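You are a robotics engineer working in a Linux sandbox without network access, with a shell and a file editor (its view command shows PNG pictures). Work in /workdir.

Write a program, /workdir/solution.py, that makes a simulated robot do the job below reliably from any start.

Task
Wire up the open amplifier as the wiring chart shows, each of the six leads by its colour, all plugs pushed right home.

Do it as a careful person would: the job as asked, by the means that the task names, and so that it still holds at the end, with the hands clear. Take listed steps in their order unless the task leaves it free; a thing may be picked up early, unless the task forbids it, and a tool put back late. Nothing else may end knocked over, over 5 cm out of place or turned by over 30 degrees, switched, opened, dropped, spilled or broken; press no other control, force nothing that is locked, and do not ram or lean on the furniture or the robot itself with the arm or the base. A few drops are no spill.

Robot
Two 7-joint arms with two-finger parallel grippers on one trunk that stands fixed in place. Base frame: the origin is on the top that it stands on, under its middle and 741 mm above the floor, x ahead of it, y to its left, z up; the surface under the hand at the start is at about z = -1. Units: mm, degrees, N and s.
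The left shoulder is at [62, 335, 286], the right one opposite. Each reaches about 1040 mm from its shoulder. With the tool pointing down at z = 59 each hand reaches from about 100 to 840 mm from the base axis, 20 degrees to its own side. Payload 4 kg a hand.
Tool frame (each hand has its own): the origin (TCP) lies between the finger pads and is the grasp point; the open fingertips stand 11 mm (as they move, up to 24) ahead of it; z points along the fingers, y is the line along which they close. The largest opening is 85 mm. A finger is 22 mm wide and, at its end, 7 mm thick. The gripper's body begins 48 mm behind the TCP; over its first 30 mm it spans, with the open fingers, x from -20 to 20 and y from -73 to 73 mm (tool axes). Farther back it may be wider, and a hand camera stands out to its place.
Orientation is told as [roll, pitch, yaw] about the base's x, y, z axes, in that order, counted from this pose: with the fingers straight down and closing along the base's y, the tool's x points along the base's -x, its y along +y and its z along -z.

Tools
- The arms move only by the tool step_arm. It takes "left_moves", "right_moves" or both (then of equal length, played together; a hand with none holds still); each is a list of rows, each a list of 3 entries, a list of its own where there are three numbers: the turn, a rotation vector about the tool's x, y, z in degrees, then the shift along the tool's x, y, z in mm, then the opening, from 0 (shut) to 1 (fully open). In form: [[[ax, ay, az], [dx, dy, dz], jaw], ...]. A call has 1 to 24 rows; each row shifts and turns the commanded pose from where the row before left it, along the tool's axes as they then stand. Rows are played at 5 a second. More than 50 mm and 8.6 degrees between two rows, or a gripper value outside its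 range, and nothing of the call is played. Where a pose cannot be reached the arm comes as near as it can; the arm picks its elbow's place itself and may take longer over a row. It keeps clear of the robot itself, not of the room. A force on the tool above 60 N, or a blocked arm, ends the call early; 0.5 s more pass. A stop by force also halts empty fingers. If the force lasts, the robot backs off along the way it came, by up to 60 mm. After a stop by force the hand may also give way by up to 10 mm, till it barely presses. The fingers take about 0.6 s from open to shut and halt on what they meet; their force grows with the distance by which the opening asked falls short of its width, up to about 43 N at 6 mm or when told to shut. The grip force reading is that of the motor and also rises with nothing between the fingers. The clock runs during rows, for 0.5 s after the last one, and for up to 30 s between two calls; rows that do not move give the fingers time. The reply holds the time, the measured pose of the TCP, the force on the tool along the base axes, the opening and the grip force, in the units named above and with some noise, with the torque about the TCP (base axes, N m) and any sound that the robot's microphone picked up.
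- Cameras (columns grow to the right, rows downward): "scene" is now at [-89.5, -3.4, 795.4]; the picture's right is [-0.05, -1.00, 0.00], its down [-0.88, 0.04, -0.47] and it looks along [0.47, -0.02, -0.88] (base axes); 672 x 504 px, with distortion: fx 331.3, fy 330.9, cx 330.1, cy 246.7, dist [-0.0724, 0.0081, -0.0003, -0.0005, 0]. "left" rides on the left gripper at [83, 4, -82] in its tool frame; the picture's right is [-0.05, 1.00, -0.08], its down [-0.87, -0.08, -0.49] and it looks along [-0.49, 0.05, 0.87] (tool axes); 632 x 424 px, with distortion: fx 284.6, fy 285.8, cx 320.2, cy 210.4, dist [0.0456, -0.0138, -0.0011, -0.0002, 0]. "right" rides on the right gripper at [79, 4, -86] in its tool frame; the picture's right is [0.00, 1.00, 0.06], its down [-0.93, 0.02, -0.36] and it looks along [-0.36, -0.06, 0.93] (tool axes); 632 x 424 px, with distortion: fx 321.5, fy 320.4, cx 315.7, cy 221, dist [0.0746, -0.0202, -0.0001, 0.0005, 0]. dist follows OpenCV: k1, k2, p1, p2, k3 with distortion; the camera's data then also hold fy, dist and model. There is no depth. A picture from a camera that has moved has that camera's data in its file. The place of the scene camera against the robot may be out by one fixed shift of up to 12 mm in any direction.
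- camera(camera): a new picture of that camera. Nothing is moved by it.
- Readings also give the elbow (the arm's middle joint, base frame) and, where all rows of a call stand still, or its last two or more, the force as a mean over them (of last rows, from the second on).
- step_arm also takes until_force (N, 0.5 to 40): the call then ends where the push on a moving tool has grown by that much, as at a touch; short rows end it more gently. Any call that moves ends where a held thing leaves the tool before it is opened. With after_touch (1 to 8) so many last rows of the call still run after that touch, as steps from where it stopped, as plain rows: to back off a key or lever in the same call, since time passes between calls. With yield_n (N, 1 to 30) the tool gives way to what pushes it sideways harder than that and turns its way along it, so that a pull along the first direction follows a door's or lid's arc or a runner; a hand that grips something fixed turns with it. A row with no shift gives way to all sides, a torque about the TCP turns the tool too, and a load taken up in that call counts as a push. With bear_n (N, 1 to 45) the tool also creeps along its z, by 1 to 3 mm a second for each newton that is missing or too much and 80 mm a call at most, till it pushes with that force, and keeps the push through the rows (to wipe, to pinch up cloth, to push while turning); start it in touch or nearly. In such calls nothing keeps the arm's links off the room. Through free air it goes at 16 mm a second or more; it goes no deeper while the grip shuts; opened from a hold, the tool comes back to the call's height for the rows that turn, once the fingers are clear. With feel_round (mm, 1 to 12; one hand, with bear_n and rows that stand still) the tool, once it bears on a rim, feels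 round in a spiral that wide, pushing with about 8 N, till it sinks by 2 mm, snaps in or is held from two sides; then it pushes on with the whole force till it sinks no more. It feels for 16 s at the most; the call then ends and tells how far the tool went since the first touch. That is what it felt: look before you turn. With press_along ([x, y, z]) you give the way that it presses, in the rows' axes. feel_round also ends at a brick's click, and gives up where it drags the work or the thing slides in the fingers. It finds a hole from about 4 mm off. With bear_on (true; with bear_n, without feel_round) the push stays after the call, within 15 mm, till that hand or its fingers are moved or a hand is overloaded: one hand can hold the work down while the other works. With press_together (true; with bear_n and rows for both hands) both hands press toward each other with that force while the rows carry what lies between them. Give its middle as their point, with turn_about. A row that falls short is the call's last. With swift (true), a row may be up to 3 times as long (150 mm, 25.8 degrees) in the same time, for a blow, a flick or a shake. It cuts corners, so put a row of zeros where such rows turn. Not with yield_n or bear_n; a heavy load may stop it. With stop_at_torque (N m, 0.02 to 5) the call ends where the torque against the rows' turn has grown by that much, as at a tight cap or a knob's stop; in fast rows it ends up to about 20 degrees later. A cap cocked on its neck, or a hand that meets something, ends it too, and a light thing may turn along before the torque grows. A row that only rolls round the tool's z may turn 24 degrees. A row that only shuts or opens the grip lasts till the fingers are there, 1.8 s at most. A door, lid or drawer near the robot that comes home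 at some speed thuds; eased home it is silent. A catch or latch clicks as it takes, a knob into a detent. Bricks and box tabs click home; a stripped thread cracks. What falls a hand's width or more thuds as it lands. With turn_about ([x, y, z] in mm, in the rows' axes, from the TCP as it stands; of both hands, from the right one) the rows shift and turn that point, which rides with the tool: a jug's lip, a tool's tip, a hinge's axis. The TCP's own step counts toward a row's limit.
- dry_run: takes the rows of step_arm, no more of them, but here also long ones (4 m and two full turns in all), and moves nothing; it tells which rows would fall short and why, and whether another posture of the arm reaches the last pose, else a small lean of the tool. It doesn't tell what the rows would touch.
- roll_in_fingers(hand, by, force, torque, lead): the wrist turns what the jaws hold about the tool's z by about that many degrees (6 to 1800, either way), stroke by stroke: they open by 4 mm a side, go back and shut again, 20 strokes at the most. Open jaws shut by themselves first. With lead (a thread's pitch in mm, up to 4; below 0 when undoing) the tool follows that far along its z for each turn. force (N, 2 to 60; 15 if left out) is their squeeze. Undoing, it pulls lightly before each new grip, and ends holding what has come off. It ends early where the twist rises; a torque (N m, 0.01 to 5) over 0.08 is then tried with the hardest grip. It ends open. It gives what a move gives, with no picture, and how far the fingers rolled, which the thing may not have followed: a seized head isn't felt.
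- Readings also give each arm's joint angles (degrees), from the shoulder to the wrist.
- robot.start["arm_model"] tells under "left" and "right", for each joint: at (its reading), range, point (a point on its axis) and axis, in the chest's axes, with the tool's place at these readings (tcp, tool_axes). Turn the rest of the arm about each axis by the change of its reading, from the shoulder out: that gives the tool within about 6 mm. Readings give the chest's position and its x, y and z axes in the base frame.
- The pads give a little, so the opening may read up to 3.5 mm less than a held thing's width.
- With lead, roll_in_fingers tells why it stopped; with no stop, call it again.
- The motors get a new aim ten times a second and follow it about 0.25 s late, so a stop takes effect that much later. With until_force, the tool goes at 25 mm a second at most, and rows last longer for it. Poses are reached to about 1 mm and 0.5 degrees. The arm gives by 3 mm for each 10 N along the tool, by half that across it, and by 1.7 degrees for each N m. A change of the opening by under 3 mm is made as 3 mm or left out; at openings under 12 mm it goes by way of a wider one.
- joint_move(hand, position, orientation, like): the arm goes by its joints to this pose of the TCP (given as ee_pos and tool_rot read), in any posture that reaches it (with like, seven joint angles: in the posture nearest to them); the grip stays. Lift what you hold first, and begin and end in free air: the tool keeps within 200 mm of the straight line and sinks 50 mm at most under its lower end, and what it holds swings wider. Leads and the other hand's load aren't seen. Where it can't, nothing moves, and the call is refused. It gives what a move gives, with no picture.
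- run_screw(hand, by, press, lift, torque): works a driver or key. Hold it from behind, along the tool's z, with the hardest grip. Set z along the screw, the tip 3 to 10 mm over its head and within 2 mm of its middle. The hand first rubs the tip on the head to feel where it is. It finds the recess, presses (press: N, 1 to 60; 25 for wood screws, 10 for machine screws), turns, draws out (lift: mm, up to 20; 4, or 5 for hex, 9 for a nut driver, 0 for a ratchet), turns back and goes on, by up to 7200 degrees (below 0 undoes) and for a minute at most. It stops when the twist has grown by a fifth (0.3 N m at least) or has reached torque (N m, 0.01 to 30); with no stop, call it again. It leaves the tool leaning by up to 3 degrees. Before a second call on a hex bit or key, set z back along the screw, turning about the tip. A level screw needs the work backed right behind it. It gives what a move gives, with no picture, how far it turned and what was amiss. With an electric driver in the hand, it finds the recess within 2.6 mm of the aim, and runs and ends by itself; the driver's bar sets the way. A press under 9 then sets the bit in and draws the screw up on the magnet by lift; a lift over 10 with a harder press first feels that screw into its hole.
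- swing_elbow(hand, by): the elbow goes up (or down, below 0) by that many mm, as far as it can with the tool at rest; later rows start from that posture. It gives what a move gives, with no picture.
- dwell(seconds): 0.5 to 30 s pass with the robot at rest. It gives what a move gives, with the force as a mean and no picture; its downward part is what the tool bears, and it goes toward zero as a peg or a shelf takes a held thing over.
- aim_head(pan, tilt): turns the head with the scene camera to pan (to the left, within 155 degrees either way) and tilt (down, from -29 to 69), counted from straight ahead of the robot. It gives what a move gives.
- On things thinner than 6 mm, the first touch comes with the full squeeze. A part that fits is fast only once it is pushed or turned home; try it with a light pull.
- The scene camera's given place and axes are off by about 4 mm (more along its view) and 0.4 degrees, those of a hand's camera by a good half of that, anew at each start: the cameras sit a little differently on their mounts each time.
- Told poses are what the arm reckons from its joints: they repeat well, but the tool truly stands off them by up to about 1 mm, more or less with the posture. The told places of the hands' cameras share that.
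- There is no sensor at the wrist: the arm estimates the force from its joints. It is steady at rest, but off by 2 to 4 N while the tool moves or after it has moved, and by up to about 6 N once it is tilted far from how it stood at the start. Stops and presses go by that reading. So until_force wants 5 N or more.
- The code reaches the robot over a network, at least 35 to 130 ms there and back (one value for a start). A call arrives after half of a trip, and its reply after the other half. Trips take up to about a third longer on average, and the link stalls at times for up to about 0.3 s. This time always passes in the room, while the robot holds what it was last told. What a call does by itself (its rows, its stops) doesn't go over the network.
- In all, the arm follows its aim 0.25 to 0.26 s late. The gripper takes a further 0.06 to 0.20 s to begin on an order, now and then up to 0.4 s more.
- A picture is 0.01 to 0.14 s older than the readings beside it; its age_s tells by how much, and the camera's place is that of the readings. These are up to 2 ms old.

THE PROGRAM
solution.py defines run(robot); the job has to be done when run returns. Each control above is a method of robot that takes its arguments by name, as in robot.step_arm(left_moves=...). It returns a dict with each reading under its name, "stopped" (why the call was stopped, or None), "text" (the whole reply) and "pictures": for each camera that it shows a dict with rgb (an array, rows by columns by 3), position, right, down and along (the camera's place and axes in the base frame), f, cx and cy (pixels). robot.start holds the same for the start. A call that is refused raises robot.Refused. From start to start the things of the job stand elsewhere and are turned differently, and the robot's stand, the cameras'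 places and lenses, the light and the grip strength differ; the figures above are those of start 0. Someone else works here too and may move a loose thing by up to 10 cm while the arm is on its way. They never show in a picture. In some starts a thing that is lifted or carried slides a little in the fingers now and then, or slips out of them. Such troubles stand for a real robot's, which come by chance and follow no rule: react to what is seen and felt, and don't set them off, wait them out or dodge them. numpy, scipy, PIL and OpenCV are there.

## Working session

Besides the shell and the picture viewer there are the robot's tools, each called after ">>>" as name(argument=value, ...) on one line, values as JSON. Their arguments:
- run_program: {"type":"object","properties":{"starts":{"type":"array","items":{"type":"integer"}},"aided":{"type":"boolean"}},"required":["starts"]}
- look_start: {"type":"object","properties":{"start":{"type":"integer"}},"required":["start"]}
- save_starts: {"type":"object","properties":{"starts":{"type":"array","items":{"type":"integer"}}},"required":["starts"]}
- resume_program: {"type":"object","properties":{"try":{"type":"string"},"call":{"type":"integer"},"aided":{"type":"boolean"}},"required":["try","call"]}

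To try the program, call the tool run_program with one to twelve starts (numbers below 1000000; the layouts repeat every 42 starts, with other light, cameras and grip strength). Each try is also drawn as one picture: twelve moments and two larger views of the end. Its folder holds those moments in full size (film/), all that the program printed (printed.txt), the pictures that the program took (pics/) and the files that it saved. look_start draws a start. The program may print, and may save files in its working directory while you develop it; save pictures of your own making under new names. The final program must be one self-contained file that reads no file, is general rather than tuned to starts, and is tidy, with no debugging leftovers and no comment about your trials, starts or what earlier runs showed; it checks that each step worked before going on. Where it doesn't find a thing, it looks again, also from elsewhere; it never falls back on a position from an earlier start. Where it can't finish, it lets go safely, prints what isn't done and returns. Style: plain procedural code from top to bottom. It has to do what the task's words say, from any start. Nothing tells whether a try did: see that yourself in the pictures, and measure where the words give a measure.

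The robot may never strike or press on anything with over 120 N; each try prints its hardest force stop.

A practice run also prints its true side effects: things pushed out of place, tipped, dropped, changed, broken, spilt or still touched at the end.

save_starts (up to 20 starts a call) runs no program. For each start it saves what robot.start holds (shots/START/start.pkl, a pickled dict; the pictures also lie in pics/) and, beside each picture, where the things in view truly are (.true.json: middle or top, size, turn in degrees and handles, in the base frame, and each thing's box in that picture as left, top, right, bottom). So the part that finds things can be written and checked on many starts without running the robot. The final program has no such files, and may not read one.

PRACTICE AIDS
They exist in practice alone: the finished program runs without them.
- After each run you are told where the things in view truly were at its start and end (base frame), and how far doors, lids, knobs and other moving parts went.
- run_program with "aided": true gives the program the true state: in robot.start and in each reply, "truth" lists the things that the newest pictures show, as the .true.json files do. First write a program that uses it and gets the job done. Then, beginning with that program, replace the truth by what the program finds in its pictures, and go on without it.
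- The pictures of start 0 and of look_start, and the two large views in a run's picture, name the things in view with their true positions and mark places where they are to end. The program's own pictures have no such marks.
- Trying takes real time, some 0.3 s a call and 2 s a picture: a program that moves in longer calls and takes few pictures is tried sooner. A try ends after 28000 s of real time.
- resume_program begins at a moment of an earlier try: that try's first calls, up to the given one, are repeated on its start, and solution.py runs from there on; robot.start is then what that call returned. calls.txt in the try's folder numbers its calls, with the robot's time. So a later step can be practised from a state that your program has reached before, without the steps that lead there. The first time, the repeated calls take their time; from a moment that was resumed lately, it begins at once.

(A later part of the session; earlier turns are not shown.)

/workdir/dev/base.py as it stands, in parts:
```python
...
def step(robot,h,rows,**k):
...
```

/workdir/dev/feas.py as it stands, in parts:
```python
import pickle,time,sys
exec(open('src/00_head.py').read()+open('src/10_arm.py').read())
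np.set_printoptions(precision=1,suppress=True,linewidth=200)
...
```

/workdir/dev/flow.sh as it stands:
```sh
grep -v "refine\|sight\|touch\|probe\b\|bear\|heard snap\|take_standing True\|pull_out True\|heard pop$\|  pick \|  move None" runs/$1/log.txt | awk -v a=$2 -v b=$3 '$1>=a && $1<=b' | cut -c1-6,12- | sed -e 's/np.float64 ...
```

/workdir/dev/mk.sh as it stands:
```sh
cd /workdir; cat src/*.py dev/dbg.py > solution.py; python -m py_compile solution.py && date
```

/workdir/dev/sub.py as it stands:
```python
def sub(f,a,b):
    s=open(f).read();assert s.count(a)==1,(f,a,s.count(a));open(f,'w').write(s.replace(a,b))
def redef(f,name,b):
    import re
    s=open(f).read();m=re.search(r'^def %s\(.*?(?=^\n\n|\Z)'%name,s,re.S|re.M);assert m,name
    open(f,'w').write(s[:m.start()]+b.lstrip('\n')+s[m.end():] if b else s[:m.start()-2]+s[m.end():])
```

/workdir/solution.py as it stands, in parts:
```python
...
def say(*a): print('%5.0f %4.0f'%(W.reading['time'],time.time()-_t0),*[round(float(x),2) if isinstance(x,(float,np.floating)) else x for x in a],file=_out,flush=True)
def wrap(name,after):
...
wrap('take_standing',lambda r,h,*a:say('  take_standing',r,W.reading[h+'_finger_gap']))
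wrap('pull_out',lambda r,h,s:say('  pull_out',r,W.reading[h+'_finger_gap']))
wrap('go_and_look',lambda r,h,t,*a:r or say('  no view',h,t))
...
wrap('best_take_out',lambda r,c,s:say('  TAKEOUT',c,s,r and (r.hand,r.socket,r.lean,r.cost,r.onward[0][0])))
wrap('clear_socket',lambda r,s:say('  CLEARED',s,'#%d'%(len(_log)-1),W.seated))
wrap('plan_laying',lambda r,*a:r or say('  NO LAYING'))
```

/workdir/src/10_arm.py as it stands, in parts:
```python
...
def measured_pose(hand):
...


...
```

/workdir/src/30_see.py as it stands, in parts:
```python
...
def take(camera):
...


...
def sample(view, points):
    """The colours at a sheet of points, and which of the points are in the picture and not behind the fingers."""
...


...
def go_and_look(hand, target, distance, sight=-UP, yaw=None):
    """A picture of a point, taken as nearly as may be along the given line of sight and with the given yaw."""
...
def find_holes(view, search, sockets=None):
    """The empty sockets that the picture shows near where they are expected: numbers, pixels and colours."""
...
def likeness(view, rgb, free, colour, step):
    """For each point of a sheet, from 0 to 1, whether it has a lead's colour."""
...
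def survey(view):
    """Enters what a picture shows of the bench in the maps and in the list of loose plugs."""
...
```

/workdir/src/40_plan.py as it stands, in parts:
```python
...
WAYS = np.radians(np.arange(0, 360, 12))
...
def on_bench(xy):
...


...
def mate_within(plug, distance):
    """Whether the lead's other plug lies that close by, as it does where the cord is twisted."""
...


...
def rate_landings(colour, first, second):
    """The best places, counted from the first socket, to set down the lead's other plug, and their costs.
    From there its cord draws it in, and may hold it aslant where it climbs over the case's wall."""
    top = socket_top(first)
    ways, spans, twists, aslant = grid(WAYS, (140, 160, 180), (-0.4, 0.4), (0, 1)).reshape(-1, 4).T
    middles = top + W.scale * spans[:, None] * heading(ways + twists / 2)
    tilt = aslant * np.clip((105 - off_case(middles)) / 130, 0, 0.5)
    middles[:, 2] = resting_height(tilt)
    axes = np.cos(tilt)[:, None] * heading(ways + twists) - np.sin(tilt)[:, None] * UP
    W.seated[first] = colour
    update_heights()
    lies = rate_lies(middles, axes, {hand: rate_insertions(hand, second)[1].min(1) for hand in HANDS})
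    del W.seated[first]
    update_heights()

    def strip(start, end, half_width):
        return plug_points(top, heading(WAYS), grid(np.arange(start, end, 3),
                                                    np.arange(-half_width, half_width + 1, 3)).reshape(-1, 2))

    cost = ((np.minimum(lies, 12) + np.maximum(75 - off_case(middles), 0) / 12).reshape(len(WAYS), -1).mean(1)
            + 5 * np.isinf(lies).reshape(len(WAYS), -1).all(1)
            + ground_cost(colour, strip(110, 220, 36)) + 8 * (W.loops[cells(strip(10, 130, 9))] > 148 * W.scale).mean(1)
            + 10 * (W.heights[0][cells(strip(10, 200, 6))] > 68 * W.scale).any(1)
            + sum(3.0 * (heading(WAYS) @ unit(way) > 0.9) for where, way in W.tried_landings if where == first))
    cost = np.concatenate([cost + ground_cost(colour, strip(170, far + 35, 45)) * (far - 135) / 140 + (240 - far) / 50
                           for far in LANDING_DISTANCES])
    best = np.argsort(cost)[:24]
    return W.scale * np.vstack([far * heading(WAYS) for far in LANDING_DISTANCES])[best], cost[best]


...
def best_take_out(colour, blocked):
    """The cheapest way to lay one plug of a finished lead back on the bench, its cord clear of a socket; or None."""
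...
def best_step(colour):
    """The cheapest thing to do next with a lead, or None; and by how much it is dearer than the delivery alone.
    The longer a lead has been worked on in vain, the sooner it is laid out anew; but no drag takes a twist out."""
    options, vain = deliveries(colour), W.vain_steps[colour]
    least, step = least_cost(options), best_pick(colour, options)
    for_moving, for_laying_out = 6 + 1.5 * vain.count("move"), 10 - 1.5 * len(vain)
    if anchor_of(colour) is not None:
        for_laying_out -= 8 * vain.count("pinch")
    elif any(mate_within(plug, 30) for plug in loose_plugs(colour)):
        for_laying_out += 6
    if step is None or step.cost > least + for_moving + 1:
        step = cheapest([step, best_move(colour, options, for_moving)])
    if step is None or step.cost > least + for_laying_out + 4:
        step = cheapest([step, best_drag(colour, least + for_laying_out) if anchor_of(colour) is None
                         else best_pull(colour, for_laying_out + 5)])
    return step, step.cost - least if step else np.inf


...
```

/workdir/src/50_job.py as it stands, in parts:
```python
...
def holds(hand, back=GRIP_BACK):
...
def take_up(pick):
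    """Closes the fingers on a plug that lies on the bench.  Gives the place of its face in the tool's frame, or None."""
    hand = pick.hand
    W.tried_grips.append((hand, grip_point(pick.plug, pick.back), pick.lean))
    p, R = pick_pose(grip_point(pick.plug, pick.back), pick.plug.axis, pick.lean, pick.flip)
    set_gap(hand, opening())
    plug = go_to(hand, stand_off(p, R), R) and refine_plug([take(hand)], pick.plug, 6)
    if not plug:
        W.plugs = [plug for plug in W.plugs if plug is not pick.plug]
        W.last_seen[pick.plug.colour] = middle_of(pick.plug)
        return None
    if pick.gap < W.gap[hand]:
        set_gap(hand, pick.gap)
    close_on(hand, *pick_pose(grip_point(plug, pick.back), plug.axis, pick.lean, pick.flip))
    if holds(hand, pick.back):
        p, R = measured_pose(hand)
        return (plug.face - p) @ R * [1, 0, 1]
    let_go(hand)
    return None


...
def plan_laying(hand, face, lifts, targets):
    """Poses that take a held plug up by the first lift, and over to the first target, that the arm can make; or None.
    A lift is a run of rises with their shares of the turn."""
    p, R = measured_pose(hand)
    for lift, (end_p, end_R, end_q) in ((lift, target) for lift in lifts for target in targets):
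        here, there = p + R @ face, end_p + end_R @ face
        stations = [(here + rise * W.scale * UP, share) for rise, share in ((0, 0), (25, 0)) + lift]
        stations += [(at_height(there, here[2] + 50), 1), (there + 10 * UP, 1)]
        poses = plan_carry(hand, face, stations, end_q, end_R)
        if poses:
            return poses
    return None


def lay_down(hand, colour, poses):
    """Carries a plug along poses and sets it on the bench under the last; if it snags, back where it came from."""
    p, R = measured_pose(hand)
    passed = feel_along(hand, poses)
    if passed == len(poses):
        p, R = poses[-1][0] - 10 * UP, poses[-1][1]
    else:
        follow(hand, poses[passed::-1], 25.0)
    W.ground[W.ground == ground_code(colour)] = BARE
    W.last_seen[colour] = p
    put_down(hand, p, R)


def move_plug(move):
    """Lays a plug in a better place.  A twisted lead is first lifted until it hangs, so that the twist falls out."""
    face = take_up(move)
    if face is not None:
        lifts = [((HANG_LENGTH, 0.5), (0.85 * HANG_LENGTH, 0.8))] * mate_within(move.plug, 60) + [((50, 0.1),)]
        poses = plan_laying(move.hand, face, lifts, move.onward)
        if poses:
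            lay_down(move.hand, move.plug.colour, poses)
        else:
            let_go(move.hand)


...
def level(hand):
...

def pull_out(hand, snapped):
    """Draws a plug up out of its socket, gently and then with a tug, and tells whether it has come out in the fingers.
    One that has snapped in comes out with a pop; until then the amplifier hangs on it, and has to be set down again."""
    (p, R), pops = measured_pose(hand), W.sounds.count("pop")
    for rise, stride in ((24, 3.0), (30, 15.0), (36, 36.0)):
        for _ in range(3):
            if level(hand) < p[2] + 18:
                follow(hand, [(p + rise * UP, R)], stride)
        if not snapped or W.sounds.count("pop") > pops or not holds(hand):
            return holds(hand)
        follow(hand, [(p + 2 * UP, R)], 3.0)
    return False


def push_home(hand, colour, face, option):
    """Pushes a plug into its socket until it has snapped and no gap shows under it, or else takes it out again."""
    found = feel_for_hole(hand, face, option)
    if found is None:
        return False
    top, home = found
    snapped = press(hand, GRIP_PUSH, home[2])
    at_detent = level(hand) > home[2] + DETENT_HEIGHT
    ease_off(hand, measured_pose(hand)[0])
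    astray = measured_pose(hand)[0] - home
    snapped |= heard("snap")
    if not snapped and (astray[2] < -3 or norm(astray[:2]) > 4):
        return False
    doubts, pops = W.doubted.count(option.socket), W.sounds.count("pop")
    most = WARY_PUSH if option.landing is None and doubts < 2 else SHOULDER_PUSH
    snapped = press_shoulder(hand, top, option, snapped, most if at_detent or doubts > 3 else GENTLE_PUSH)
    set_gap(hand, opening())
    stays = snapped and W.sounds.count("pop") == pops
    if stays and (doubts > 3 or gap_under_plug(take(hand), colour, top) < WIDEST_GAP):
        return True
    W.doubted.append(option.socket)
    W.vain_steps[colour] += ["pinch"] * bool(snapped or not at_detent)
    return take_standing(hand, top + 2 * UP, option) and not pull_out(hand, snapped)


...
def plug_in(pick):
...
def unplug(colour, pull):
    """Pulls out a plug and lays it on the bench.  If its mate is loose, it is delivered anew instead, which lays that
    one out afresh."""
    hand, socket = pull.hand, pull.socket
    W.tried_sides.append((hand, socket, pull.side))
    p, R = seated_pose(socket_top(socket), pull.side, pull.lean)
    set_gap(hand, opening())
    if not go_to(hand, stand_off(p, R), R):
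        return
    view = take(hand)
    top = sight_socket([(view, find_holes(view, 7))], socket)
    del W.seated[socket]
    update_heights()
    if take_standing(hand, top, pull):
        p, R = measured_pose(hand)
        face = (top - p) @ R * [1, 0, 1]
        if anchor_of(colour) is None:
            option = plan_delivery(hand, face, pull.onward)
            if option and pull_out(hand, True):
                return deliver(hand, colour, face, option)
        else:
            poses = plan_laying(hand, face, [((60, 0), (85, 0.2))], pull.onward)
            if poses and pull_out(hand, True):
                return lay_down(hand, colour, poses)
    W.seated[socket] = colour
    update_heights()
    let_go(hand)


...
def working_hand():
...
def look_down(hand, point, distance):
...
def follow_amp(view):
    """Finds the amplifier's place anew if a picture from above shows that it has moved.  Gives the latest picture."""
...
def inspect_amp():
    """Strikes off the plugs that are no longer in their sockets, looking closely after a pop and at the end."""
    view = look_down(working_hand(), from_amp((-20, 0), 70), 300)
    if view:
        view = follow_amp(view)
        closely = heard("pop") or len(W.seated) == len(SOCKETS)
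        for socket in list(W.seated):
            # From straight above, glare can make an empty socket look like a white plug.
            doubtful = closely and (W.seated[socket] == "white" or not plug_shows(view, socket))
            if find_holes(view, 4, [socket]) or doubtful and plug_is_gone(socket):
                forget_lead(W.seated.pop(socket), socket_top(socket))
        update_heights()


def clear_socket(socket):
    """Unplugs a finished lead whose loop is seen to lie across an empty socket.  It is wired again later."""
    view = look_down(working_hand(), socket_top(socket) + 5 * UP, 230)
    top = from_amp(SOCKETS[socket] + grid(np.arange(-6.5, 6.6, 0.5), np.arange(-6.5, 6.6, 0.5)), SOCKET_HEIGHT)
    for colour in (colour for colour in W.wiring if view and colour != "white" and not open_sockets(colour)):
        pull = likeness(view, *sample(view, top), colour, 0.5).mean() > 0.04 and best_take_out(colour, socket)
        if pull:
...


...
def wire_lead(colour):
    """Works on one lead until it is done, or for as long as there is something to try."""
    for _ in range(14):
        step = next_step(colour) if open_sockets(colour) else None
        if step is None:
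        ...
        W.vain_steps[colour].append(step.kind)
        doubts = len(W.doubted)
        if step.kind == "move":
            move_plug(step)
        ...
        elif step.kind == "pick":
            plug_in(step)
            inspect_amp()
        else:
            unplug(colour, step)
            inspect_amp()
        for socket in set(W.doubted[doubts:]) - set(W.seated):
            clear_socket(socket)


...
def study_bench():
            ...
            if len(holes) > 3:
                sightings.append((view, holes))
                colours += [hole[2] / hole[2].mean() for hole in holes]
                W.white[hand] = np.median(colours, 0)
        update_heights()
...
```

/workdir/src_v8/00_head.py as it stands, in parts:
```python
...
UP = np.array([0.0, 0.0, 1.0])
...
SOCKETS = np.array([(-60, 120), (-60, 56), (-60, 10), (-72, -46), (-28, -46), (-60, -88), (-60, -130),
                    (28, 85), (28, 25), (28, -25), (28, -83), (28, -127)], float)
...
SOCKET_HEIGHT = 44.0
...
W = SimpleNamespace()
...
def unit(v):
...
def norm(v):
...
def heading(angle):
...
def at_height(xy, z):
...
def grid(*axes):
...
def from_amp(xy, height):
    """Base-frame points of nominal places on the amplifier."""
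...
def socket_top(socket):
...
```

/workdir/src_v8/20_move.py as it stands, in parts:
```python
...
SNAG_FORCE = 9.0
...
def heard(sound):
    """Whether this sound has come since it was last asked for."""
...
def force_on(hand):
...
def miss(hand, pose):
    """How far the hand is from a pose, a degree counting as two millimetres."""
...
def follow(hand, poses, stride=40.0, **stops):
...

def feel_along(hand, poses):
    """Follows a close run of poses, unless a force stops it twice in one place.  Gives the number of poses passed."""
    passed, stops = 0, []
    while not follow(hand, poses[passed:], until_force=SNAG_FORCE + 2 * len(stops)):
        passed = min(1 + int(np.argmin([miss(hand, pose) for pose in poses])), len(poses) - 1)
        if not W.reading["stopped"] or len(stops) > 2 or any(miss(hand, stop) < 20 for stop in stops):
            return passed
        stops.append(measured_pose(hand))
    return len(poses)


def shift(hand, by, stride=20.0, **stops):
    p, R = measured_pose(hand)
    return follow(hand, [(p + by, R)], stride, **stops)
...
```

```bash
cd /workdir && cat > /tmp/e.py <<'EOF'
exec(open('dev/sub.py').read())
A,M,P,J,S='src/10_arm.py','src/20_move.py','src/40_plan.py','src/50_job.py','src/30_see.py'
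sub(J,'''            return None
    heard("snap")
''','''            return None
    if not any(holes for _, holes in sightings):
        return None
    heard("snap")
''')
redef(M,'feel_along','''
def feel_along(hand, poses):
    """Follows a close run of poses, unless a force stops it that lasts or that comes twice in one place.
    Gives the number of poses passed."""
    passed, stops = 0, []
    while not follow(hand, poses[passed:], until_force=SNAG_FORCE + len(stops)):
        passed = min(1 + int(np.argmin([miss(hand, pose) for pose in poses])), len(poses) - 1)
        caught = norm(force_on(hand)) > SNAG_FORCE or any(miss(hand, stop) < 20 for stop in stops)
        if caught or not W.reading["stopped"] or len(stops) > 2:
            return passed
        stops.append(measured_pose(hand))
    return len(poses)
''')
sub(P,'6 + 1.5 * vain.count("move")','6 + vain.count("move") ** 2')
sub(P,'sum(3.0 * (heading(WAYS) @ unit(way) > 0.9)','sum(5.0 * (heading(WAYS) @ unit(way) > 0.9)')
redef(J,'clear_socket','''
def loop_lies_on(socket, colour):
    """Whether a lead's loop, seen from above and from several sides, hangs so low over an empty socket that a plug
    would pinch it."""
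    places = grid(range(-7, 8), range(-7, 8))
    space = from_amp(SOCKETS[socket] + places[norm(places) < 7.3], SOCKET_HEIGHT) + np.arange(1, 22, 2)[:, None, None] * UP
    cord = likeness(W.top_view, *sample(W.top_view, space), colour, 1.0) > 0.5
    cord &= cord[0].sum() > 4
    for way in heading(np.radians([0, 90, -90, 180])):
        view = cord.sum() > 12 and go_and_look(working_hand(), socket_top(socket) + 42 * UP, 230, 0.45 * way - UP)
        if view:
            cord &= likeness(view, *sample(view, space), colour, 1.0) > 0.3
    return cord.sum() > 12


def clear_sockets(colour):
    """Unplugs the finished leads whose loops lie on the sockets of this one.  They are wired again later."""
    for socket, lead in ((socket, lead) for socket in open_sockets(colour) for lead in W.wiring if lead != "white"):
        pull = not open_sockets(lead) and loop_lies_on(socket, lead) and best_take_out(lead, socket)
        if pull:
            unplug(lead, pull)
            laid = look_down(pull.hand, on_bench(pull.onward[0][0]), 280)
            if laid:
                survey(laid)
            inspect_amp()
''')
sub(J,'''        for socket in set(W.doubted[doubts:]) - set(W.seated):
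            clear_socket(socket)
''','''        if step.kind in ("pick", "pull"):
            inspect_amp()
            clear_sockets(colour)
''')
sub(J,'''            plug_in(step)
            inspect_amp()
        else:
            unplug(colour, step)
            inspect_amp()
''','''            plug_in(step)
        else:
            unplug(colour, step)
''')
sub(J,'''        doubts = len(W.doubted)
''','')
sub(J,'''something to try."""
''','''something to try."""
    clear_sockets(colour)
''')
sub(J,"        view = follow_amp(view)\n","        view = W.top_view = follow_amp(view)\n")
sub(J,"""                sightings.append((view, holes))
""","""                sightings.append((view, holes))
                W.top_view = view
""")
sub(J,"mate_within(move.plug, 60) + [((50, 0.1),)]","mate_within(move.plug, 60)\n        lifts += [((90, 0.1),), ((50, 0.1),)]")
sub(J,"at_height(there, here[2] + 50), 1)","at_height(there, here[2] + min(lift[-1][0], 90)), 1)")
sub(J,"[((60, 0), (85, 0.2))]","[((70, 0.1),)]")
redef(J,'pull_out','''
def pull_out(hand, socket, snapped):
    """Draws a plug up out of its socket, gently and then with a tug, and tells whether it has come out in the fingers.
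    Until one that has snapped in pops or the hole shows, the amplifier hangs on it and has to be set down again."""
    (p, R), pops = measured_pose(hand), W.sounds.count("pop")
    for rise, stride in ((24, 3.0), (30, 15.0), (36, 36.0)):
        for _ in range(3):
            if level(hand) < p[2] + 18:
                follow(hand, [(p + rise * UP, R)], stride)
        if not snapped or W.sounds.count("pop") > pops or not holds(hand) or find_holes(take(hand), 4, [socket]):
            return holds(hand)
        follow(hand, [(p + 2 * UP, R)], 3.0)
    return False
''')
sub(J,"not pull_out(hand, snapped)","not pull_out(hand, option.socket, snapped)")
s=open(J).read().replace("pull_out(hand, True)","pull_out(hand, socket, True)");open(J,'w').write(s)
D='dev/dbg.py'
sub(D,"wrap('pull_out',lambda r,h,s:","wrap('pull_out',lambda r,h,*s:")
sub(D,"wrap('clear_socket',lambda r,s:say('  CLEARED',s,'#%d'%(len(_log)-1),W.seated))","""_ll=loop_lies_on
def loop_lies_on(s,c):
    n=len(_log);r=_ll(s,c)
    if len(_log)>n: say('  LOOP?',s,c,r,'#%d-%d'%(n,len(_log)-1))
    return r""")
EOF
python /tmp/e.py; awk 'length>123{print FILENAME": "FNR": "length}' src/*.py; sh dev/mk.sh; cat dev/brief.py
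```

```text
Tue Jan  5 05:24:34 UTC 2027
import sys,re
for d in sys.argv[1:]:
    o=[];c=None
    for l in open(d+'/log.txt'):
        t=l.split()[0] if l.strip() else ''
        if m:=re.search(r'find (\w+) (\w+)',l):
            if m[1]!=c: c=m[1];o.append('|'+c[0].upper()+t)
            if m[2]!='pick': o.append(m[2])
        elif 'take_up FAILED' in l: o.append('tx')
        elif m:=re.search(r'PUSH (\d+) (\w+) \w+ probes (\d+) shoulder (\d)',l): o.append(m[1]+('s' if m[4]=='1' else '')+('p'+m[3] if m[3]!='1' else '')+('' if m[2]=='True' else 'X'))
        elif 'route None' in l: o.append('noroute')
        elif 'SNAG' in l: o.append('SNAG:'+re.findall(r"'(\w+)'",l)[-1][:4])
        elif 'held thing left' in l: o.append('slip')
        elif 'thud' in l: o.append('thud')
        elif m:=re.search(r'INSPECT #\d+ (\{.*\}|set\(\)) \[ *([-\d.]+) +([-\d.]+)',l):
            if m[1]!='set()' or abs(float(m[2]))+abs(float(m[3]))>6: o.append('INSP%s%d,%d'%(m[1].replace('set()',''),float(m[2]),float(m[3])))
        elif 'travel failed' in l and o[-1]!='TF': o.append('TF')
        elif 'END' in l: o.append('END'+t)
    print(d.split('start')[1]+':',*o)
```

```bash
cd /workdir && python - <<'EOF'
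exec(open('dev/sub.py').read())
sub('dev/brief.py',"        elif 'thud' in l","        elif 'LOOP?' in l: o.append('loop?'+l.split()[5][0])\n        elif 'TAKEOUT' in l: o.append('TAKEOUT')\n        elif 'AMP MOVED' in l and o[-1]!='AMP': o.append('AMP')\n        elif 'thud' in l")
EOF
rm -rf src_v9; cp -r src src_v9; df -h . | tail -1
```

```text
/dev/vda        252G   18G   64G  22% /
```

>>> run_program(starts=[165,207,249,218,236,237], aided=true)

```text
start 165: the program ran to its end; ended at 1863 s after 1032 calls; force stops 0; side effects: none; picture: runs/035_start165/film.png
truly, at the start (base frame, mm): yellow lead middle [157.0, 213.0, -2.0]; yellow plug middle [109.0, 143.0, 2.0], turned -8.0 degrees; yellow plug middle [205.0, 140.0, 2.0], turned -169.0 degrees; red lead middle [196.0, -273.0, -2.0]; red plug middle [146.0, -216.0, 2.0], turned 5.0 degrees; red plug middle [223.0, -189.0, 2.0], turned 6.0 degrees; white lead middle [295.0, 377.0, -2.0]; white plug middle [286.0, 286.0, 2.0], turned 28.0 degrees; white plug middle [350.0, 336.0, 2.0], turned -12.0 degrees; green lead middle [341.0, -217.0, -2.0]; green plug middle [277.0, -188.0, 2.0], turned 30.0 degrees; green plug middle [315.0, -129.0, 2.0], turned 40.0 degrees; blue lead middle [425.0, 317.0, -2.0]; blue plug middle [398.0, 237.0, 2.0], turned -165.0 degrees; blue plug middle [501.0, 265.0, 2.0], turned -147.0 degrees; purple lead middle [417.0, -257.0, -2.0]
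truly, at the end (base frame, mm): yellow lead middle [411.0, 129.0, 73.0]; yellow plug middle [387.0, 87.0, 47.0], turned -129.0 degrees; yellow plug middle [383.0, 142.0, 47.0], turned -150.0 degrees; red lead middle [352.0, 60.0, 63.0]; red plug middle [391.0, 41.0, 47.0], turned -3.0 degrees; red plug middle [341.0, 18.0, 47.0], turned 133.0 degrees; white lead middle [303.0, 151.0, 61.0]; white plug middle [304.0, 109.0, 45.0], turned 52.0 degrees; white plug middle [299.0, 168.0, 45.0], turned 76.0 degrees; green lead middle [336.0, 46.0, 95.0]; green plug middle [307.0, 67.0, 45.0], turned -6.0 degrees; green plug middle [301.0, 14.0, 45.0], turned -63.0 degrees; blue lead middle [360.0, 13.0, 96.0]; blue plug middle [396.0, -12.0, 47.0], turned -82.0 degrees; blue plug middle [315.0, -23.0, 47.0], turned -10.0 degrees; purple lead middle [337.0, -63.0, 108.0]

start 207: the program ran to its end; ended at 3602 s after 1933 calls; force stops 0; side effects: none; picture: runs/035_start207/film.png
truly, at the start (base frame, mm): yellow lead middle [157.0, 213.0, -2.0]; yellow plug middle [109.0, 143.0, 2.0], turned -8.0 degrees; yellow plug middle [205.0, 140.0, 2.0], turned -169.0 degrees; red lead middle [196.0, -273.0, -2.0]; red plug middle [146.0, -216.0, 2.0], turned 5.0 degrees; red plug middle [223.0, -189.0, 2.0], turned 6.0 degrees; white lead middle [295.0, 377.0, -2.0]; white plug middle [286.0, 287.0, 2.0], turned 28.0 degrees; white plug middle [350.0, 336.0, 2.0], turned -12.0 degrees; green lead middle [341.0, -217.0, -2.0]; green plug middle [277.0, -188.0, 2.0], turned 30.0 degrees; green plug middle [315.0, -129.0, 2.0], turned 40.0 degrees; blue lead middle [425.0, 317.0, -2.0]; blue plug middle [398.0, 237.0, 2.0], turned -165.0 degrees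; blue plug middle [501.0, 265.0, 2.0], turned -147.0 degrees; purple lead middle [417.0, -257.0, -2.0]
truly, at the end (base frame, mm): yellow lead middle [370.0, 93.0, 76.0]; yellow plug middle [335.0, 57.0, 47.0], turned -152.0 degrees; yellow plug middle [348.0, 111.0, 47.0], turned 178.0 degrees; red lead middle [323.0, -2.0, 82.0]; red plug middle [325.0, 12.0, 47.0], turned -112.0 degrees; red plug middle [270.0, 5.0, 47.0], turned -37.0 degrees; white lead middle [290.0, 133.0, 63.0]; white plug middle [276.0, 161.0, 45.0], turned -166.0 degrees; green lead middle [198.0, 45.0, 54.0]; green plug middle [231.0, 14.0, 45.0], turned 110.0 degrees; blue lead middle [248.0, -34.0, 77.0]; blue plug middle [313.0, -40.0, 47.0], turned -83.0 degrees; blue plug middle [233.0, -26.0, 47.0], turned 157.0 degrees; purple lead middle [246.0, -43.0, 55.0]; purple plug middle [303.0, -80.0, 47.0], turned 122.0 degrees; purple plug middle [224.0, -65.0, 47.0], turned 136.0 degrees

start 249: the program ran to its end; ended at 1532 s after 830 calls; force stops 0; side effects: none; picture: runs/035_start249/film.png
truly, at the start (base frame, mm): yellow lead middle [157.0, 213.0, -2.0]; yellow plug middle [109.0, 143.0, 2.0], turned -8.0 degrees; yellow plug middle [205.0, 140.0, 2.0], turned -169.0 degrees; red lead middle [196.0, -273.0, -2.0]; red plug middle [146.0, -216.0, 2.0], turned 5.0 degrees; red plug middle [223.0, -189.0, 2.0], turned 6.0 degrees; white lead middle [295.0, 377.0, -2.0]; white plug middle [286.0, 286.0, 2.0], turned 28.0 degrees; white plug middle [350.0, 336.0, 2.0], turned -12.0 degrees; green lead middle [341.0, -217.0, -2.0]; green plug middle [277.0, -188.0, 2.0], turned 30.0 degrees; green plug middle [315.0, -129.0, 2.0], turned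 40.0 degrees; blue lead middle [425.0, 317.0, -2.0]; blue plug middle [398.0, 237.0, 2.0], turned -165.0 degrees; blue plug middle [501.0, 265.0, 2.0], turned -147.0 degrees; purple lead middle [417.0, -257.0, -2.0]
truly, at the end (base frame, mm): yellow lead middle [419.0, 124.0, 86.0]; yellow plug middle [388.0, 88.0, 47.0], turned 163.0 degrees; yellow plug middle [383.0, 142.0, 47.0], turned -128.0 degrees; red lead middle [349.0, 49.0, 98.0]; red plug middle [391.0, 41.0, 47.0], turned 165.0 degrees; red plug middle [341.0, 18.0, 47.0], turned 140.0 degrees; white lead middle [308.0, 110.0, 74.0]; white plug middle [304.0, 109.0, 45.0], turned 172.0 degrees; white plug middle [299.0, 168.0, 45.0], turned 18.0 degrees; green lead middle [336.0, 31.0, 95.0]; green plug middle [307.0, 67.0, 45.0], turned -2.0 degrees; green plug middle [301.0, 14.0, 45.0], turned -64.0 degrees; blue lead middle [356.0, -12.0, 110.0]; blue plug middle [395.0, -12.0, 47.0], turned -93.0 degrees; blue plug middle [315.0, -23.0, 47.0], turned -28.0 degrees; purple lead middle [356.0, -49.0, 69.0]

start 218: the program ran to its end; ended at 3482 s after 1658 calls; force stops 1, the hardest at 72 N; side effects: none; picture: runs/035_start218/film.png
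truly, at the start (base frame, mm): red lead middle [139.0, 44.0, 0.0]; red plug middle [94.0, 116.0, 4.0], turned -175.0 degrees; red plug middle [200.0, 115.0, 4.0], turned -25.0 degrees; white lead middle [348.0, 528.0, 0.0]; white plug middle [265.0, 541.0, 4.0], turned -71.0 degrees; white plug middle [292.0, 456.0, 4.0], turned 121.0 degrees; green lead middle [341.0, -64.0, 0.0]; green plug middle [304.0, 7.0, 4.0], turned -158.0 degrees; green plug middle [348.0, 12.0, 4.0], turned 18.0 degrees; blue lead middle [418.0, 575.0, 0.0]; blue plug middle [428.0, 538.0, 4.0], turned -130.0 degrees; blue plug middle [451.0, 484.0, 4.0], turned -177.0 degrees; purple lead middle [476.0, -74.0, 0.0]; purple plug middle [415.0, -31.0, 4.0], turned -135.0 degrees; purple plug middle [429.0, -14.0, 4.0], turned -146.0 degrees; open amplifier middle [344.0, 244.0, 28.0], turned -93.0 degrees
truly, at the end (base frame, mm): yellow lead middle [415.0, 310.0, 86.0]; yellow plug middle [381.0, 328.0, 53.0], turned 165.0 degrees; yellow plug middle [377.0, 268.0, 53.0], turned -75.0 degrees; red lead middle [358.0, 238.0, 96.0]; red plug middle [374.0, 218.0, 53.0], turned -46.0 degrees; red plug middle [317.0, 200.0, 53.0], turned 116.0 degrees; white lead middle [245.0, 352.0, 70.0]; white plug middle [291.0, 304.0, 53.0], turned 65.0 degrees; white plug middle [234.0, 406.0, 4.0], turned 112.0 degrees; green lead middle [247.0, 227.0, 84.0]; green plug middle [289.0, 258.0, 50.0], turned 131.0 degrees; green plug middle [273.0, 203.0, 50.0], turned 13.0 degrees; blue lead middle [321.0, 195.0, 90.0]; blue plug middle [371.0, 160.0, 53.0], turned -142.0 degrees; blue plug middle [283.0, 160.0, 52.0], turned -67.0 degrees; purple lead middle [303.0, 112.0, 100.0]
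Not done: the white lead is not plugged into PLAYER OUT.
Not done: the white lead is not plugged into TONE IN.

start 236: the program ran to its end; ended at 1761 s after 939 calls; force stops 0; side effects: none; picture: runs/035_start236/film.png
truly, at the start (base frame, mm): yellow lead middle [153.0, 341.0, -3.0]; yellow plug middle [130.0, 280.0, 1.0], turned -24.0 degrees; yellow plug middle [190.0, 267.0, 1.0], turned -166.0 degrees; red lead middle [200.0, -234.0, -3.0]; red plug middle [161.0, -193.0, 1.0], turned 41.0 degrees; red plug middle [149.0, -164.0, 1.0], turned 55.0 degrees; white lead middle [205.0, 370.0, -3.0]; white plug middle [261.0, 311.0, 1.0], turned 63.0 degrees; white plug middle [279.0, 357.0, 1.0], turned -101.0 degrees; green lead middle [332.0, -230.0, -3.0]; green plug middle [334.0, -138.0, 1.0], turned 156.0 degrees; green plug middle [385.0, -184.0, 1.0], turned -22.0 degrees; blue lead middle [418.0, 387.0, -3.0]; blue plug middle [375.0, 325.0, 1.0], turned -7.0 degrees; blue plug middle [406.0, 313.0, 1.0], turned 137.0 degrees; purple lead middle [458.0, -193.0, -3.0]
truly, at the end (base frame, mm): yellow lead middle [354.0, 189.0, 82.0]; yellow plug middle [356.0, 134.0, 46.0], turned -47.0 degrees; yellow plug middle [347.0, 188.0, 46.0], turned -145.0 degrees; red lead middle [334.0, 78.0, 115.0]; red plug middle [365.0, 88.0, 46.0], turned -54.0 degrees; red plug middle [317.0, 59.0, 46.0], turned 117.0 degrees; white lead middle [294.0, 163.0, 62.0]; white plug middle [271.0, 147.0, 44.0], turned -176.0 degrees; white plug middle [260.0, 205.0, 44.0], turned -145.0 degrees; green lead middle [295.0, 91.0, 112.0]; green plug middle [277.0, 52.0, 44.0], turned 87.0 degrees; green plug middle [279.0, 105.0,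 44.0], turned -42.0 degrees; blue lead middle [318.0, 22.0, 62.0]; blue plug middle [295.0, 16.0, 46.0], turned -46.0 degrees; blue plug middle [374.0, 35.0, 46.0], turned 76.0 degrees; purple lead middle [329.0, -21.0, 112.0]

start 237: the program ran to its end; ended at 1867 s after 982 calls; force stops 0; side effects: none; picture: runs/035_start237/film.png
truly, at the start (base frame, mm): yellow lead middle [214.0, 341.0, 1.0]; yellow plug middle [251.0, 272.0, 5.0], turned 38.0 degrees; yellow plug middle [209.0, 277.0, 5.0], turned -163.0 degrees; red lead middle [144.0, -212.0, 1.0]; red plug middle [143.0, -124.0, 5.0], turned 174.0 degrees; red plug middle [206.0, -169.0, 5.0], turned -22.0 degrees; white lead middle [384.0, 377.0, 1.0]; white plug middle [310.0, 363.0, 5.0], turned 125.0 degrees; white plug middle [362.0, 278.0, 5.0], turned 151.0 degrees; green lead middle [283.0, -246.0, 1.0]; green plug middle [228.0, -171.0, 5.0], turned -161.0 degrees; green plug middle [309.0, -173.0, 5.0], turned 177.0 degrees; blue lead middle [500.0, 394.0, 1.0]; blue plug middle [430.0, 353.0, 5.0], turned -49.0 degrees; blue plug middle [479.0, 317.0, 5.0], turned 142.0 degrees; purple lead middle [364.0, -234.0, 1.0]
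truly, at the end (base frame, mm): yellow lead middle [322.0, 144.0, 87.0]; yellow plug middle [311.0, 169.0, 54.0], turned -129.0 degrees; yellow plug middle [309.0, 109.0, 53.0], turned -132.0 degrees; red lead middle [282.0, 73.0, 60.0]; red plug middle [251.0, 40.0, 53.0], turned 124.0 degrees; red plug middle [307.0, 59.0, 53.0], turned 98.0 degrees; white lead middle [193.0, 190.0, 92.0]; white plug middle [222.0, 143.0, 51.0], turned -57.0 degrees; white plug middle [224.0, 207.0, 51.0], turned -30.0 degrees; green lead middle [249.0, 81.0, 79.0]; green plug middle [207.0, 42.0, 51.0], turned 109.0 degrees; green plug middle [221.0, 97.0, 51.0], turned -17.0 degrees; blue lead middle [247.0, -13.0, 74.0]; purple lead middle [244.0, -64.0, 82.0]; purple plug middle [304.0, -41.0, 54.0], turned -39.0 degrees; purple plug middle [216.0, -42.0, 54.0], turned 168.0 degrees
```

```bash
cd /workdir; python dev/brief.py runs/035_* | cut -c1-900; grep -n "TAKEOUT\|LOOP\|NO LAY\|AMP MOVED\|STOP\|REFUSED\|SNAG" runs/035_*/log.txt | sed 's/np.float64//g; s/runs.035_start//; s/.log.txt//'| cut -c1-200
```

```text
165: |Y114 move 7 slip 8sp3 |R390 move 4 slip 9sX tx 9s loop?F |G858 3 loop?F 2 |W1048 0 move move 1 |B1386 5 10 |P1633 6 11p7 END1863
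207: |Y128 move 7 8 |R396 move thud 4 9p7X 9s |G783 3 2s |W998 tx 0sp3 slip 1p2X pull slip 0s INSP{0}0,0 drag move 1s 0p3 loop?F |B1768 5X loop?F 5 loop?F move 10 loop?T TAKEOUT SNAG:lay_ AMP thud INSP-3,-7 loop?F |P2287 6 loop?F 11 loop?F |B2516 pull 5sp3X loop?T TAKEOUT AMP tx INSP-56,-14 10sp8X slip 10p3 move move 5sp3 |R3282 pull slip 9 move move 4s END3602
218: |Y112 8 7 |W330 0s move 1p2X SNAG:deli pull thud drag SNAG:drag SNAG:deli move SNAG:lay_ SNAG:deli SNAG:deli drag SNAG:drag move SNAG:lay_ tx tx SNAG:deli |R1267 4 move move 9 |G1602 2s 3s |B1829 5s 10p2 |P2061 move tx move 6 11 |W2408 SNAG:deli SNAG:deli drag SNAG:drag thud thud None drag SNAG:drag drag thud move tx move thud drag tx drag None END3482
236: |Y131 move noroute 7 8 |R423 move 4p3 9p3 |G737 3 2 |W951 move 0 move 1 |B1282 5 move 10 |P1548 6s 11 END1761
237: |Y116 move 7 8s |R389 move 4 9 |G694 3 2 |W915 0s noroute 1 |B1168 5sp3 move move 10 |P1532 6 move move 11 END1867
249: |Y128 move 7 8 |R394 move 4 9 |G661 3 loop?F 2 |W850 0 1s |B1076 5 10 |P1322 6 11 END1532
165:36:  339  703   STOP step_arm stopped in row 1 (right hand): the held thing left the tool; the commanded pose is now the measured one
165:75:  638 1175   STOP step_arm stopped in row 1 (left hand): the held thing left the tool; the commanded pose is now the measured one
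165:105:  843 1452   LOOP? 2 red False #59-59
165:122:  954 1627   LOOP? 2 red False #68-68
207:162: 1200 2242   STOP step_arm stopped in row 1 (left hand): the held thing left the tool; the commanded pose is now the measured one
207:175: 1262 2332   STOP step_arm stopped in row 3 (right hand): the held thing left the tool; the commanded pose is now the measured one
207:244: 1742 3133   LOOP? 10 red False #118-118
207:268: 1922 3476   LOOP? 10 red False #129-129
207:284: 2033 3701   LOOP? 10 red False #138-138
207:305: 2203 4011   LOOP? 6 blue True #149-152
207:306: 2203 4012   TAKEOUT blue 6 ('right', 10, (40.0), (4.106862743987505), array([ 225.7, -128.2,   22. ]))
207:312: 2228 4081   SNAG ['unplug', 'lay_down'] 9 33 [ 0.4  4.6 -5.6] [365.6 -50.9 125.8] stopped in row 2 (right hand): the force on the tool changed by as much as was asked; the commanded pose now 
207:313: 2228 4103   AMP MOVED [-1. -7.  0.] step_arm ['run', 'wire_lead', 'clear_sockets', 'unplug', 'lay_down', 'follow'] call 1187
207:318: 2263 4156   LOOP? 11 red False #159-159
207:335: 2403 4404   LOOP? 11 red False #167-167
207:351: 2507 4608   LOOP? 10 red False #175-177
207:379: 2663 5114   LOOP? 10 red True #186-189
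207:380: 2663 5115   TAKEOUT red 10 ('right', 9, (35.0), (15.724646249376747), array([197.4,   8.6,  22.5]))
207:387: 2730 5247   REFUSED joint_move it found no way there; nothing moved
207:391: 2772 5294   AMP MOVED [-8. -6.  0.] joint_move ['go_to', 'travel', 'swing_to', 'swing_to'] call 1473
207:393: 2778 5304   AMP MOVED [-26. -19.   0.] step_arm ['close_on', 'come_down', 'follow'] call 1475
207:432: 3028 5740   STOP step_arm stopped in row 1 (left hand): the held thing left the tool; the commanded pose is now the measured one
207:492: 3361 6323   STOP step_arm stopped in row 1 (right hand): the held thing left the tool; the commanded pose is now the measured one
218:46:  413  791   STOP step_arm stopped in row 1 (left hand): the force on the tool passed its limit at 72 N (the readings are from after the stop); the commanded pose is now the measured one
218:70:  569 1030   SNAG ['plug_in', 'deliver'] 1 25 [-2.  -0.2 -0.5] [277.6 285.6  64.8] stopped in row 1 (right hand): the force on the tool changed by as much as was asked; the commanded pose now l
218:89:  707 1205   SNAG ['g', 'drag_lead'] 5 9 [ 4.2 -9.6  2.7] [202.8 527.1  41.6] stopped in row 2 (left hand): the force on the tool changed by as much as was asked; the commanded pose now lies on
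218:97:  769 1297   SNAG ['plug_in', 'deliver'] 16 39 [ 9.4 -9.6 -2.3] [211.7 486.5 174.2] stopped in row 5 (right hand): the arm was blocked; the commanded pose is now the measured one call 386
218:106:  858 1456   SNAG ['move_plug', 'lay_down'] 8 13 [ 0.9 -8.8  0.6] [197.8 539.9 112.8] stopped in row 2 (left hand): the force on the tool changed by as much as was asked; the commanded pose no
218:113:  917 1546   SNAG ['plug_in', 'deliver'] 9 36 [ 4.4 -5.6 -7.5] [218.1 460.4 271.2] stopped in row 1 (left hand): the force on the tool changed by as much as was asked; the commanded pose now l
218:123:  990 1666   SNAG ['plug_in', 'deliver'] 10 39 [ 4.6 -2.1 -0.7] [213.9 443.8 251.4] stopped in row 1 (right hand): the force on the tool changed by as much as was asked; the commanded pose now
218:130: 1060 1768   SNAG ['g', 'drag_lead'] 7 9 [  1.4 -10.    2.7] [215.6 546.   42.7] stopped in row 1 (left hand): the force on the tool changed by as much as was asked; the commanded pose now lie
218:138: 1104 1834   SNAG ['move_plug', 'lay_down'] 9 14 [ 1.9 -9.5 -0.7] [241.  542.9 113.8] stopped in row 1 (left hand): the force on the tool changed by as much as was asked; the commanded pose no
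218:155: 1221 1995   SNAG ['plug_in', 'deliver'] 11 38 [ 4.6 -4.6 -9.4] [193.3 431.3 282.5] stopped in row 2 (left hand): the force on the tool changed by as much as was asked; the commanded pose now 
218:316: 2436 3980   SNAG ['plug_in', 'deliver'] 10 38 [ 4.7 -5.8 -8. ] [193.  437.4 281.5] stopped in row 2 (left hand): the force on the tool changed by as much as was asked; the commanded pose now 
218:326: 2509 4148   SNAG ['plug_in', 'deliver'] 18 44 [-3.6 -4.1 -9.6] [295.9 416.5 281.5] stopped in row 4 (right hand): the force on the tool changed by as much as was asked; the commanded pose now
218:333: 2576 4277   SNAG ['g', 'drag_lead'] 6 9 [-1.9 -7.3  1.3] [267.2 511.8  38.1] stopped in row 1 (left hand): the force on the tool changed by as much as was asked; the commanded pose now lies o
218:360: 2828 4618   STOP step_arm out of reach
218:361: 2830 4618   SNAG ['g', 'drag_lead'] 3 9 [-0.8 -1.  -1.4] [216.2 332.1  40.3] None call 1406
218:379: 2941 4751   REFUSED joint_move it found no way there; nothing moved
218:405: 3150 5051   REFUSED joint_move it found no way there; nothing moved
237:211: 1667 2807   REFUSED joint_move it found no way there; nothing moved
249:91:  758 1410   LOOP? 2 red False #54-54
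```

```bash
cd /workdir; awk '$1>=330 && $1<=780' runs/035_start218/log.txt | sed 's/np.float64//g; s/array//g; s/\.0\b//g; s/  */ /g' | cut -c1-420
```

```text
 330 629 pick ('left', '[294. 458. 4.] h-139 t0 s1.78', 'lean 35 gap 21 cost 9 onward 7 sock 0')
 330 629 find white pick #28 ['[294. 458. 4.] h-139 t0 s1.78', '[269. 541. 4.] h-168 t0 s1.51'] [([265, 541, 4], 90), ([292, 456, 4], 90)]
 345 640 refine #29 (([-0.4, -0.8]), 0)
 351 644 take_up [ 9.7 -0. 31.6] back 19.3 gap 12.7 33.4 tip z 1.15 ([292, 456, 4], 90) call 171
 351 645 route sock 0 side 110 way (84, 238) [-64. 50. 0. 130. -45. 56. -1.] 7 rank 0/10
 385 714 sight #30 [ 0.1 -0.1 0.1] [0, 1]
 386 717 sight #31 [ 0.1 -0.4 0.1] [0, 1]
 390 726 touch 16 [ 0.3 4.9 12.5] 5.1 ([299, 367, 64], 1)
 393 733 probe [-0.1 -0.4 9.2] 2.8 ([295, 366, 61], 3)
 399 745 bear 21 False [-0.4 -0.1 3.1] 24.7 ([295, 366, 55], 4) | -0.4,8.3,2,3 -0.1,6,3,3 -0.1,4.9,5,3 -0.1,4.1,7,4 -0.1,3.6,11,4 -0.3,3.3,16,4 -0.3,3.3,19,4 -0.4,3.1,24,4
 409 772 touch 14 [-8.3 -0.1 27.4] 2.6 ([295, 366, 55], 4)
 413 791 STOP step_arm stopped in row 1 (left hand): the force on the tool passed its limit at 72 N (the readings are from after the stop); the commanded pose is now the measured one
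 424 811 heard snap
 424 811 bear 32 True [-13.7 -0.7 19.9] 9.8 ([295, 365, 51], 2) | -0,3.1,-3,4 -8.4,27.4,7,4 -8.5,27.4,15,4 -8.4,27.3,20,4 -8.4,27.3,26,4 -8.4,27.3,31,4 -1.3,22.2,35,3 -3.8,22.1,3,3 -4.1,21.8,8,3 -4.1,21.7,14,3 -4,21.7,19,3 -4,21.7,25,3 -4.1,21.6,34,3 -4.8,21.8,10,3 -4.9,21.7,12,3 -5,21.7,12,3 -14.1,21.1,3,2 -14,21.2,6,2 -13.7,19.9,9,2!
 429 824 finish False True | -13.7,19.6,14,2 -13.8,19.6,20,1 -14.7,19,24,1 -15,18.5,27,1 -15.3,17.9,31,1 -14.4,18,2,1
 430 829 GAP #32 0 ([295, 365, 50], 1) 8.73
 430 829 PUSH 0 True left probes 1 shoulder 1 lean 35 tip 1.15 err (([ 0.9, 0.3, 11. ]), 3, 1) call 227
 453 853 pick None
 453 854 move ('left', '[272. 452. 4.] h64 t0 s1.51', 'back 12 lean -20 flip 1 cost 10', ([328.1, 542.5, 24. ]))
 453 854 find white move #36 ['[272. 452. 4.] h64 t0 s1.51'] [([275, 456, 4], 90), ([295, 365, 50], 1)]
 465 862 refine #37 (([ 0.2, -0.6]), 0)
 470 867 take_up [14.5 -0. 17.2] back 12.5 gap 12.7 33.5 tip z 1.59 ([275, 456, 4], 90) call 249
 502 915 pick ('right', '[324. 508. 4.] h63 t0 s1.70', 'lean 35 gap 21 cost 4.6 onward 1.3 sock 1')
 502 915 find white pick #39 ['[324. 508. 4.] h63 t0 s1.70'] [([326, 511, 4], 90), ([295, 366, 50], 0)]
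 519 927 refine #40 (([0.8, 1. ]), 0)
 525 931 take_up [ 9.7 0. 31.8] back 19.3 gap 12.7 33.8 tip z 1.27 ([325, 512, 4], 90) call 271
 525 932 route sock 1 side -130 way False [ 83. 52. 0. 110. 138. 41. 14.] 1.3 rank 0/3
 541 974 sight #41 [ 0.8 0.5 -0.4] [1, 2, 4, 9]
 542 977 sight #42 [ 0.9 0.5 -0.4] [1, 2, 9]
 547 987 touch 16 [-0.5 5. 13.4] 5.5 ([289, 307, 64], 1)
 550 992 probe [-0.3 0.1 12.8] 5.7 ([292, 303, 64], 1)
 553 999 probe [ 2.3 -0.3 10.7] 3.6 ([292, 301, 61], 1)
 565 1022 bear 21 False [ 1.8 0.1 -1.5] 20.9 ([291, 301, 53], 2) | 2.1,10.3,1,1 2,9.7,2,1 1.8,9,5,1 1.7,8.6,6,1 2.1,5.6,4,1 2,5.3,7,1 1.9,5.1,9,1 1.4,4.7,11,1 0.6,4.2,12,2 0.4,4,14,2 0.1,3.8,16,2 0.1,3.6,17,1 0.5,3.6,18,1 0.7,2.4,19,1 0.4,1.4,20,1 1.8,-1.5,18,2
 567 1026 PUSH 1 False right probes 2 shoulder 0 lean 35 tip 1.27 err (([-2.2, 0.5, 12. ]), 1, 2) call 306
 567 1028 felt [[-2.2, 2.3, 2.6]]
 569 1030 SNAG ['plug_in', 'deliver'] 1 25 [-2. -0.2 -0.5] [277.6 285.6 64.8] stopped in row 1 (right hand): the force on the tool changed by as much as was asked; the commanded pose now lies on the row's line, as far along as the tool got call 308
 584 1042 pick ('right', '[324. 508. 4.] h63 t0 s1.70', 'lean 45 gap 21 cost 10.5 onward 2.1 sock 1')
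 606 1063 pick None
 606 1063 move None
 606 1066 PULL ('left', 0, (55), (19.05677955423528))
 606 1066 find white pull #48 [] [([291, 302, 52], 1), ([295, 366, 50], 0)]
 618 1074 sight #49 [ 0. -0. -0.1] [6, 9]
 623 1085 take_standing True 12.7
 623 1085 route sock 0 side 70 way (144, 238) [-36. 38. 0. 121. -23. 54. -15.] 7 rank 0/15
 623 1092 heard pop
 625 1092 pull_out True 12.7
 625 1119 felt [[-1.5, -3.7, -5.5]]
 634 1125 heard thud
 676 1158 GONE? 7 False #52
 684 1168 pick None
 684 1169 move None
 684 1170 DRAG ('left', ([252.2, 437. , 7.2]), ([-90. , 155.9, 0. ]), 41, (20.2))
 684 1170 find white drag #54 ['[252. 437. 7.] h119 t-17 s1.30'] [([291, 302, 52], 1), ([252, 441, 8], 107)]
 700 1200 felt [[1.9, -7.2, 2.8]]
 707 1205 SNAG ['g', 'drag_lead'] 5 9 [ 4.2 -9.6 2.7] [202.8 527.1 41.6] stopped in row 2 (left hand): the force on the tool changed by as much as was asked; the commanded pose now lies on the row's line, as far along as the tool got call 363
 714 1212 dragged [([291, 302, 52], 2), ([205, 473, 4], 90)] call 367
 729 1226 pick ('right', '[205. 470. 4.] h103 t0 s1.62', 'lean 45 gap 21 cost 13 onward 9.8 sock 0')
 729 1226 find white pick #56 ['[205. 470. 4.] h103 t0 s1.62'] [([291, 302, 52], 2), ([205, 473, 4], 90)]
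 743 1236 refine #57 (([0.3, 0.5]), 0)
 750 1247 take_up [ 5.6 -0. 31.5] back 19.3 gap 12.7 30.6 tip z 0.17 ([205, 473, 4], 90) call 382
 750 1248 route sock 0 side -90 way (119, 238) [ 63. 52. 0. 92. -107. 20. -52.] 9.8 rank 0/7
 750 1273 felt [[3.8, -2.2, -1.7]]
 769 1297 SNAG ['plug_in', 'deliver'] 16 39 [ 9.4 -9.6 -2.3] [211.7 486.5 174.2] stopped in row 5 (right hand): the arm was blocked; the commanded pose is now the measured one call 386
 769 1305 felt [[4.4, -6, -2]]
```

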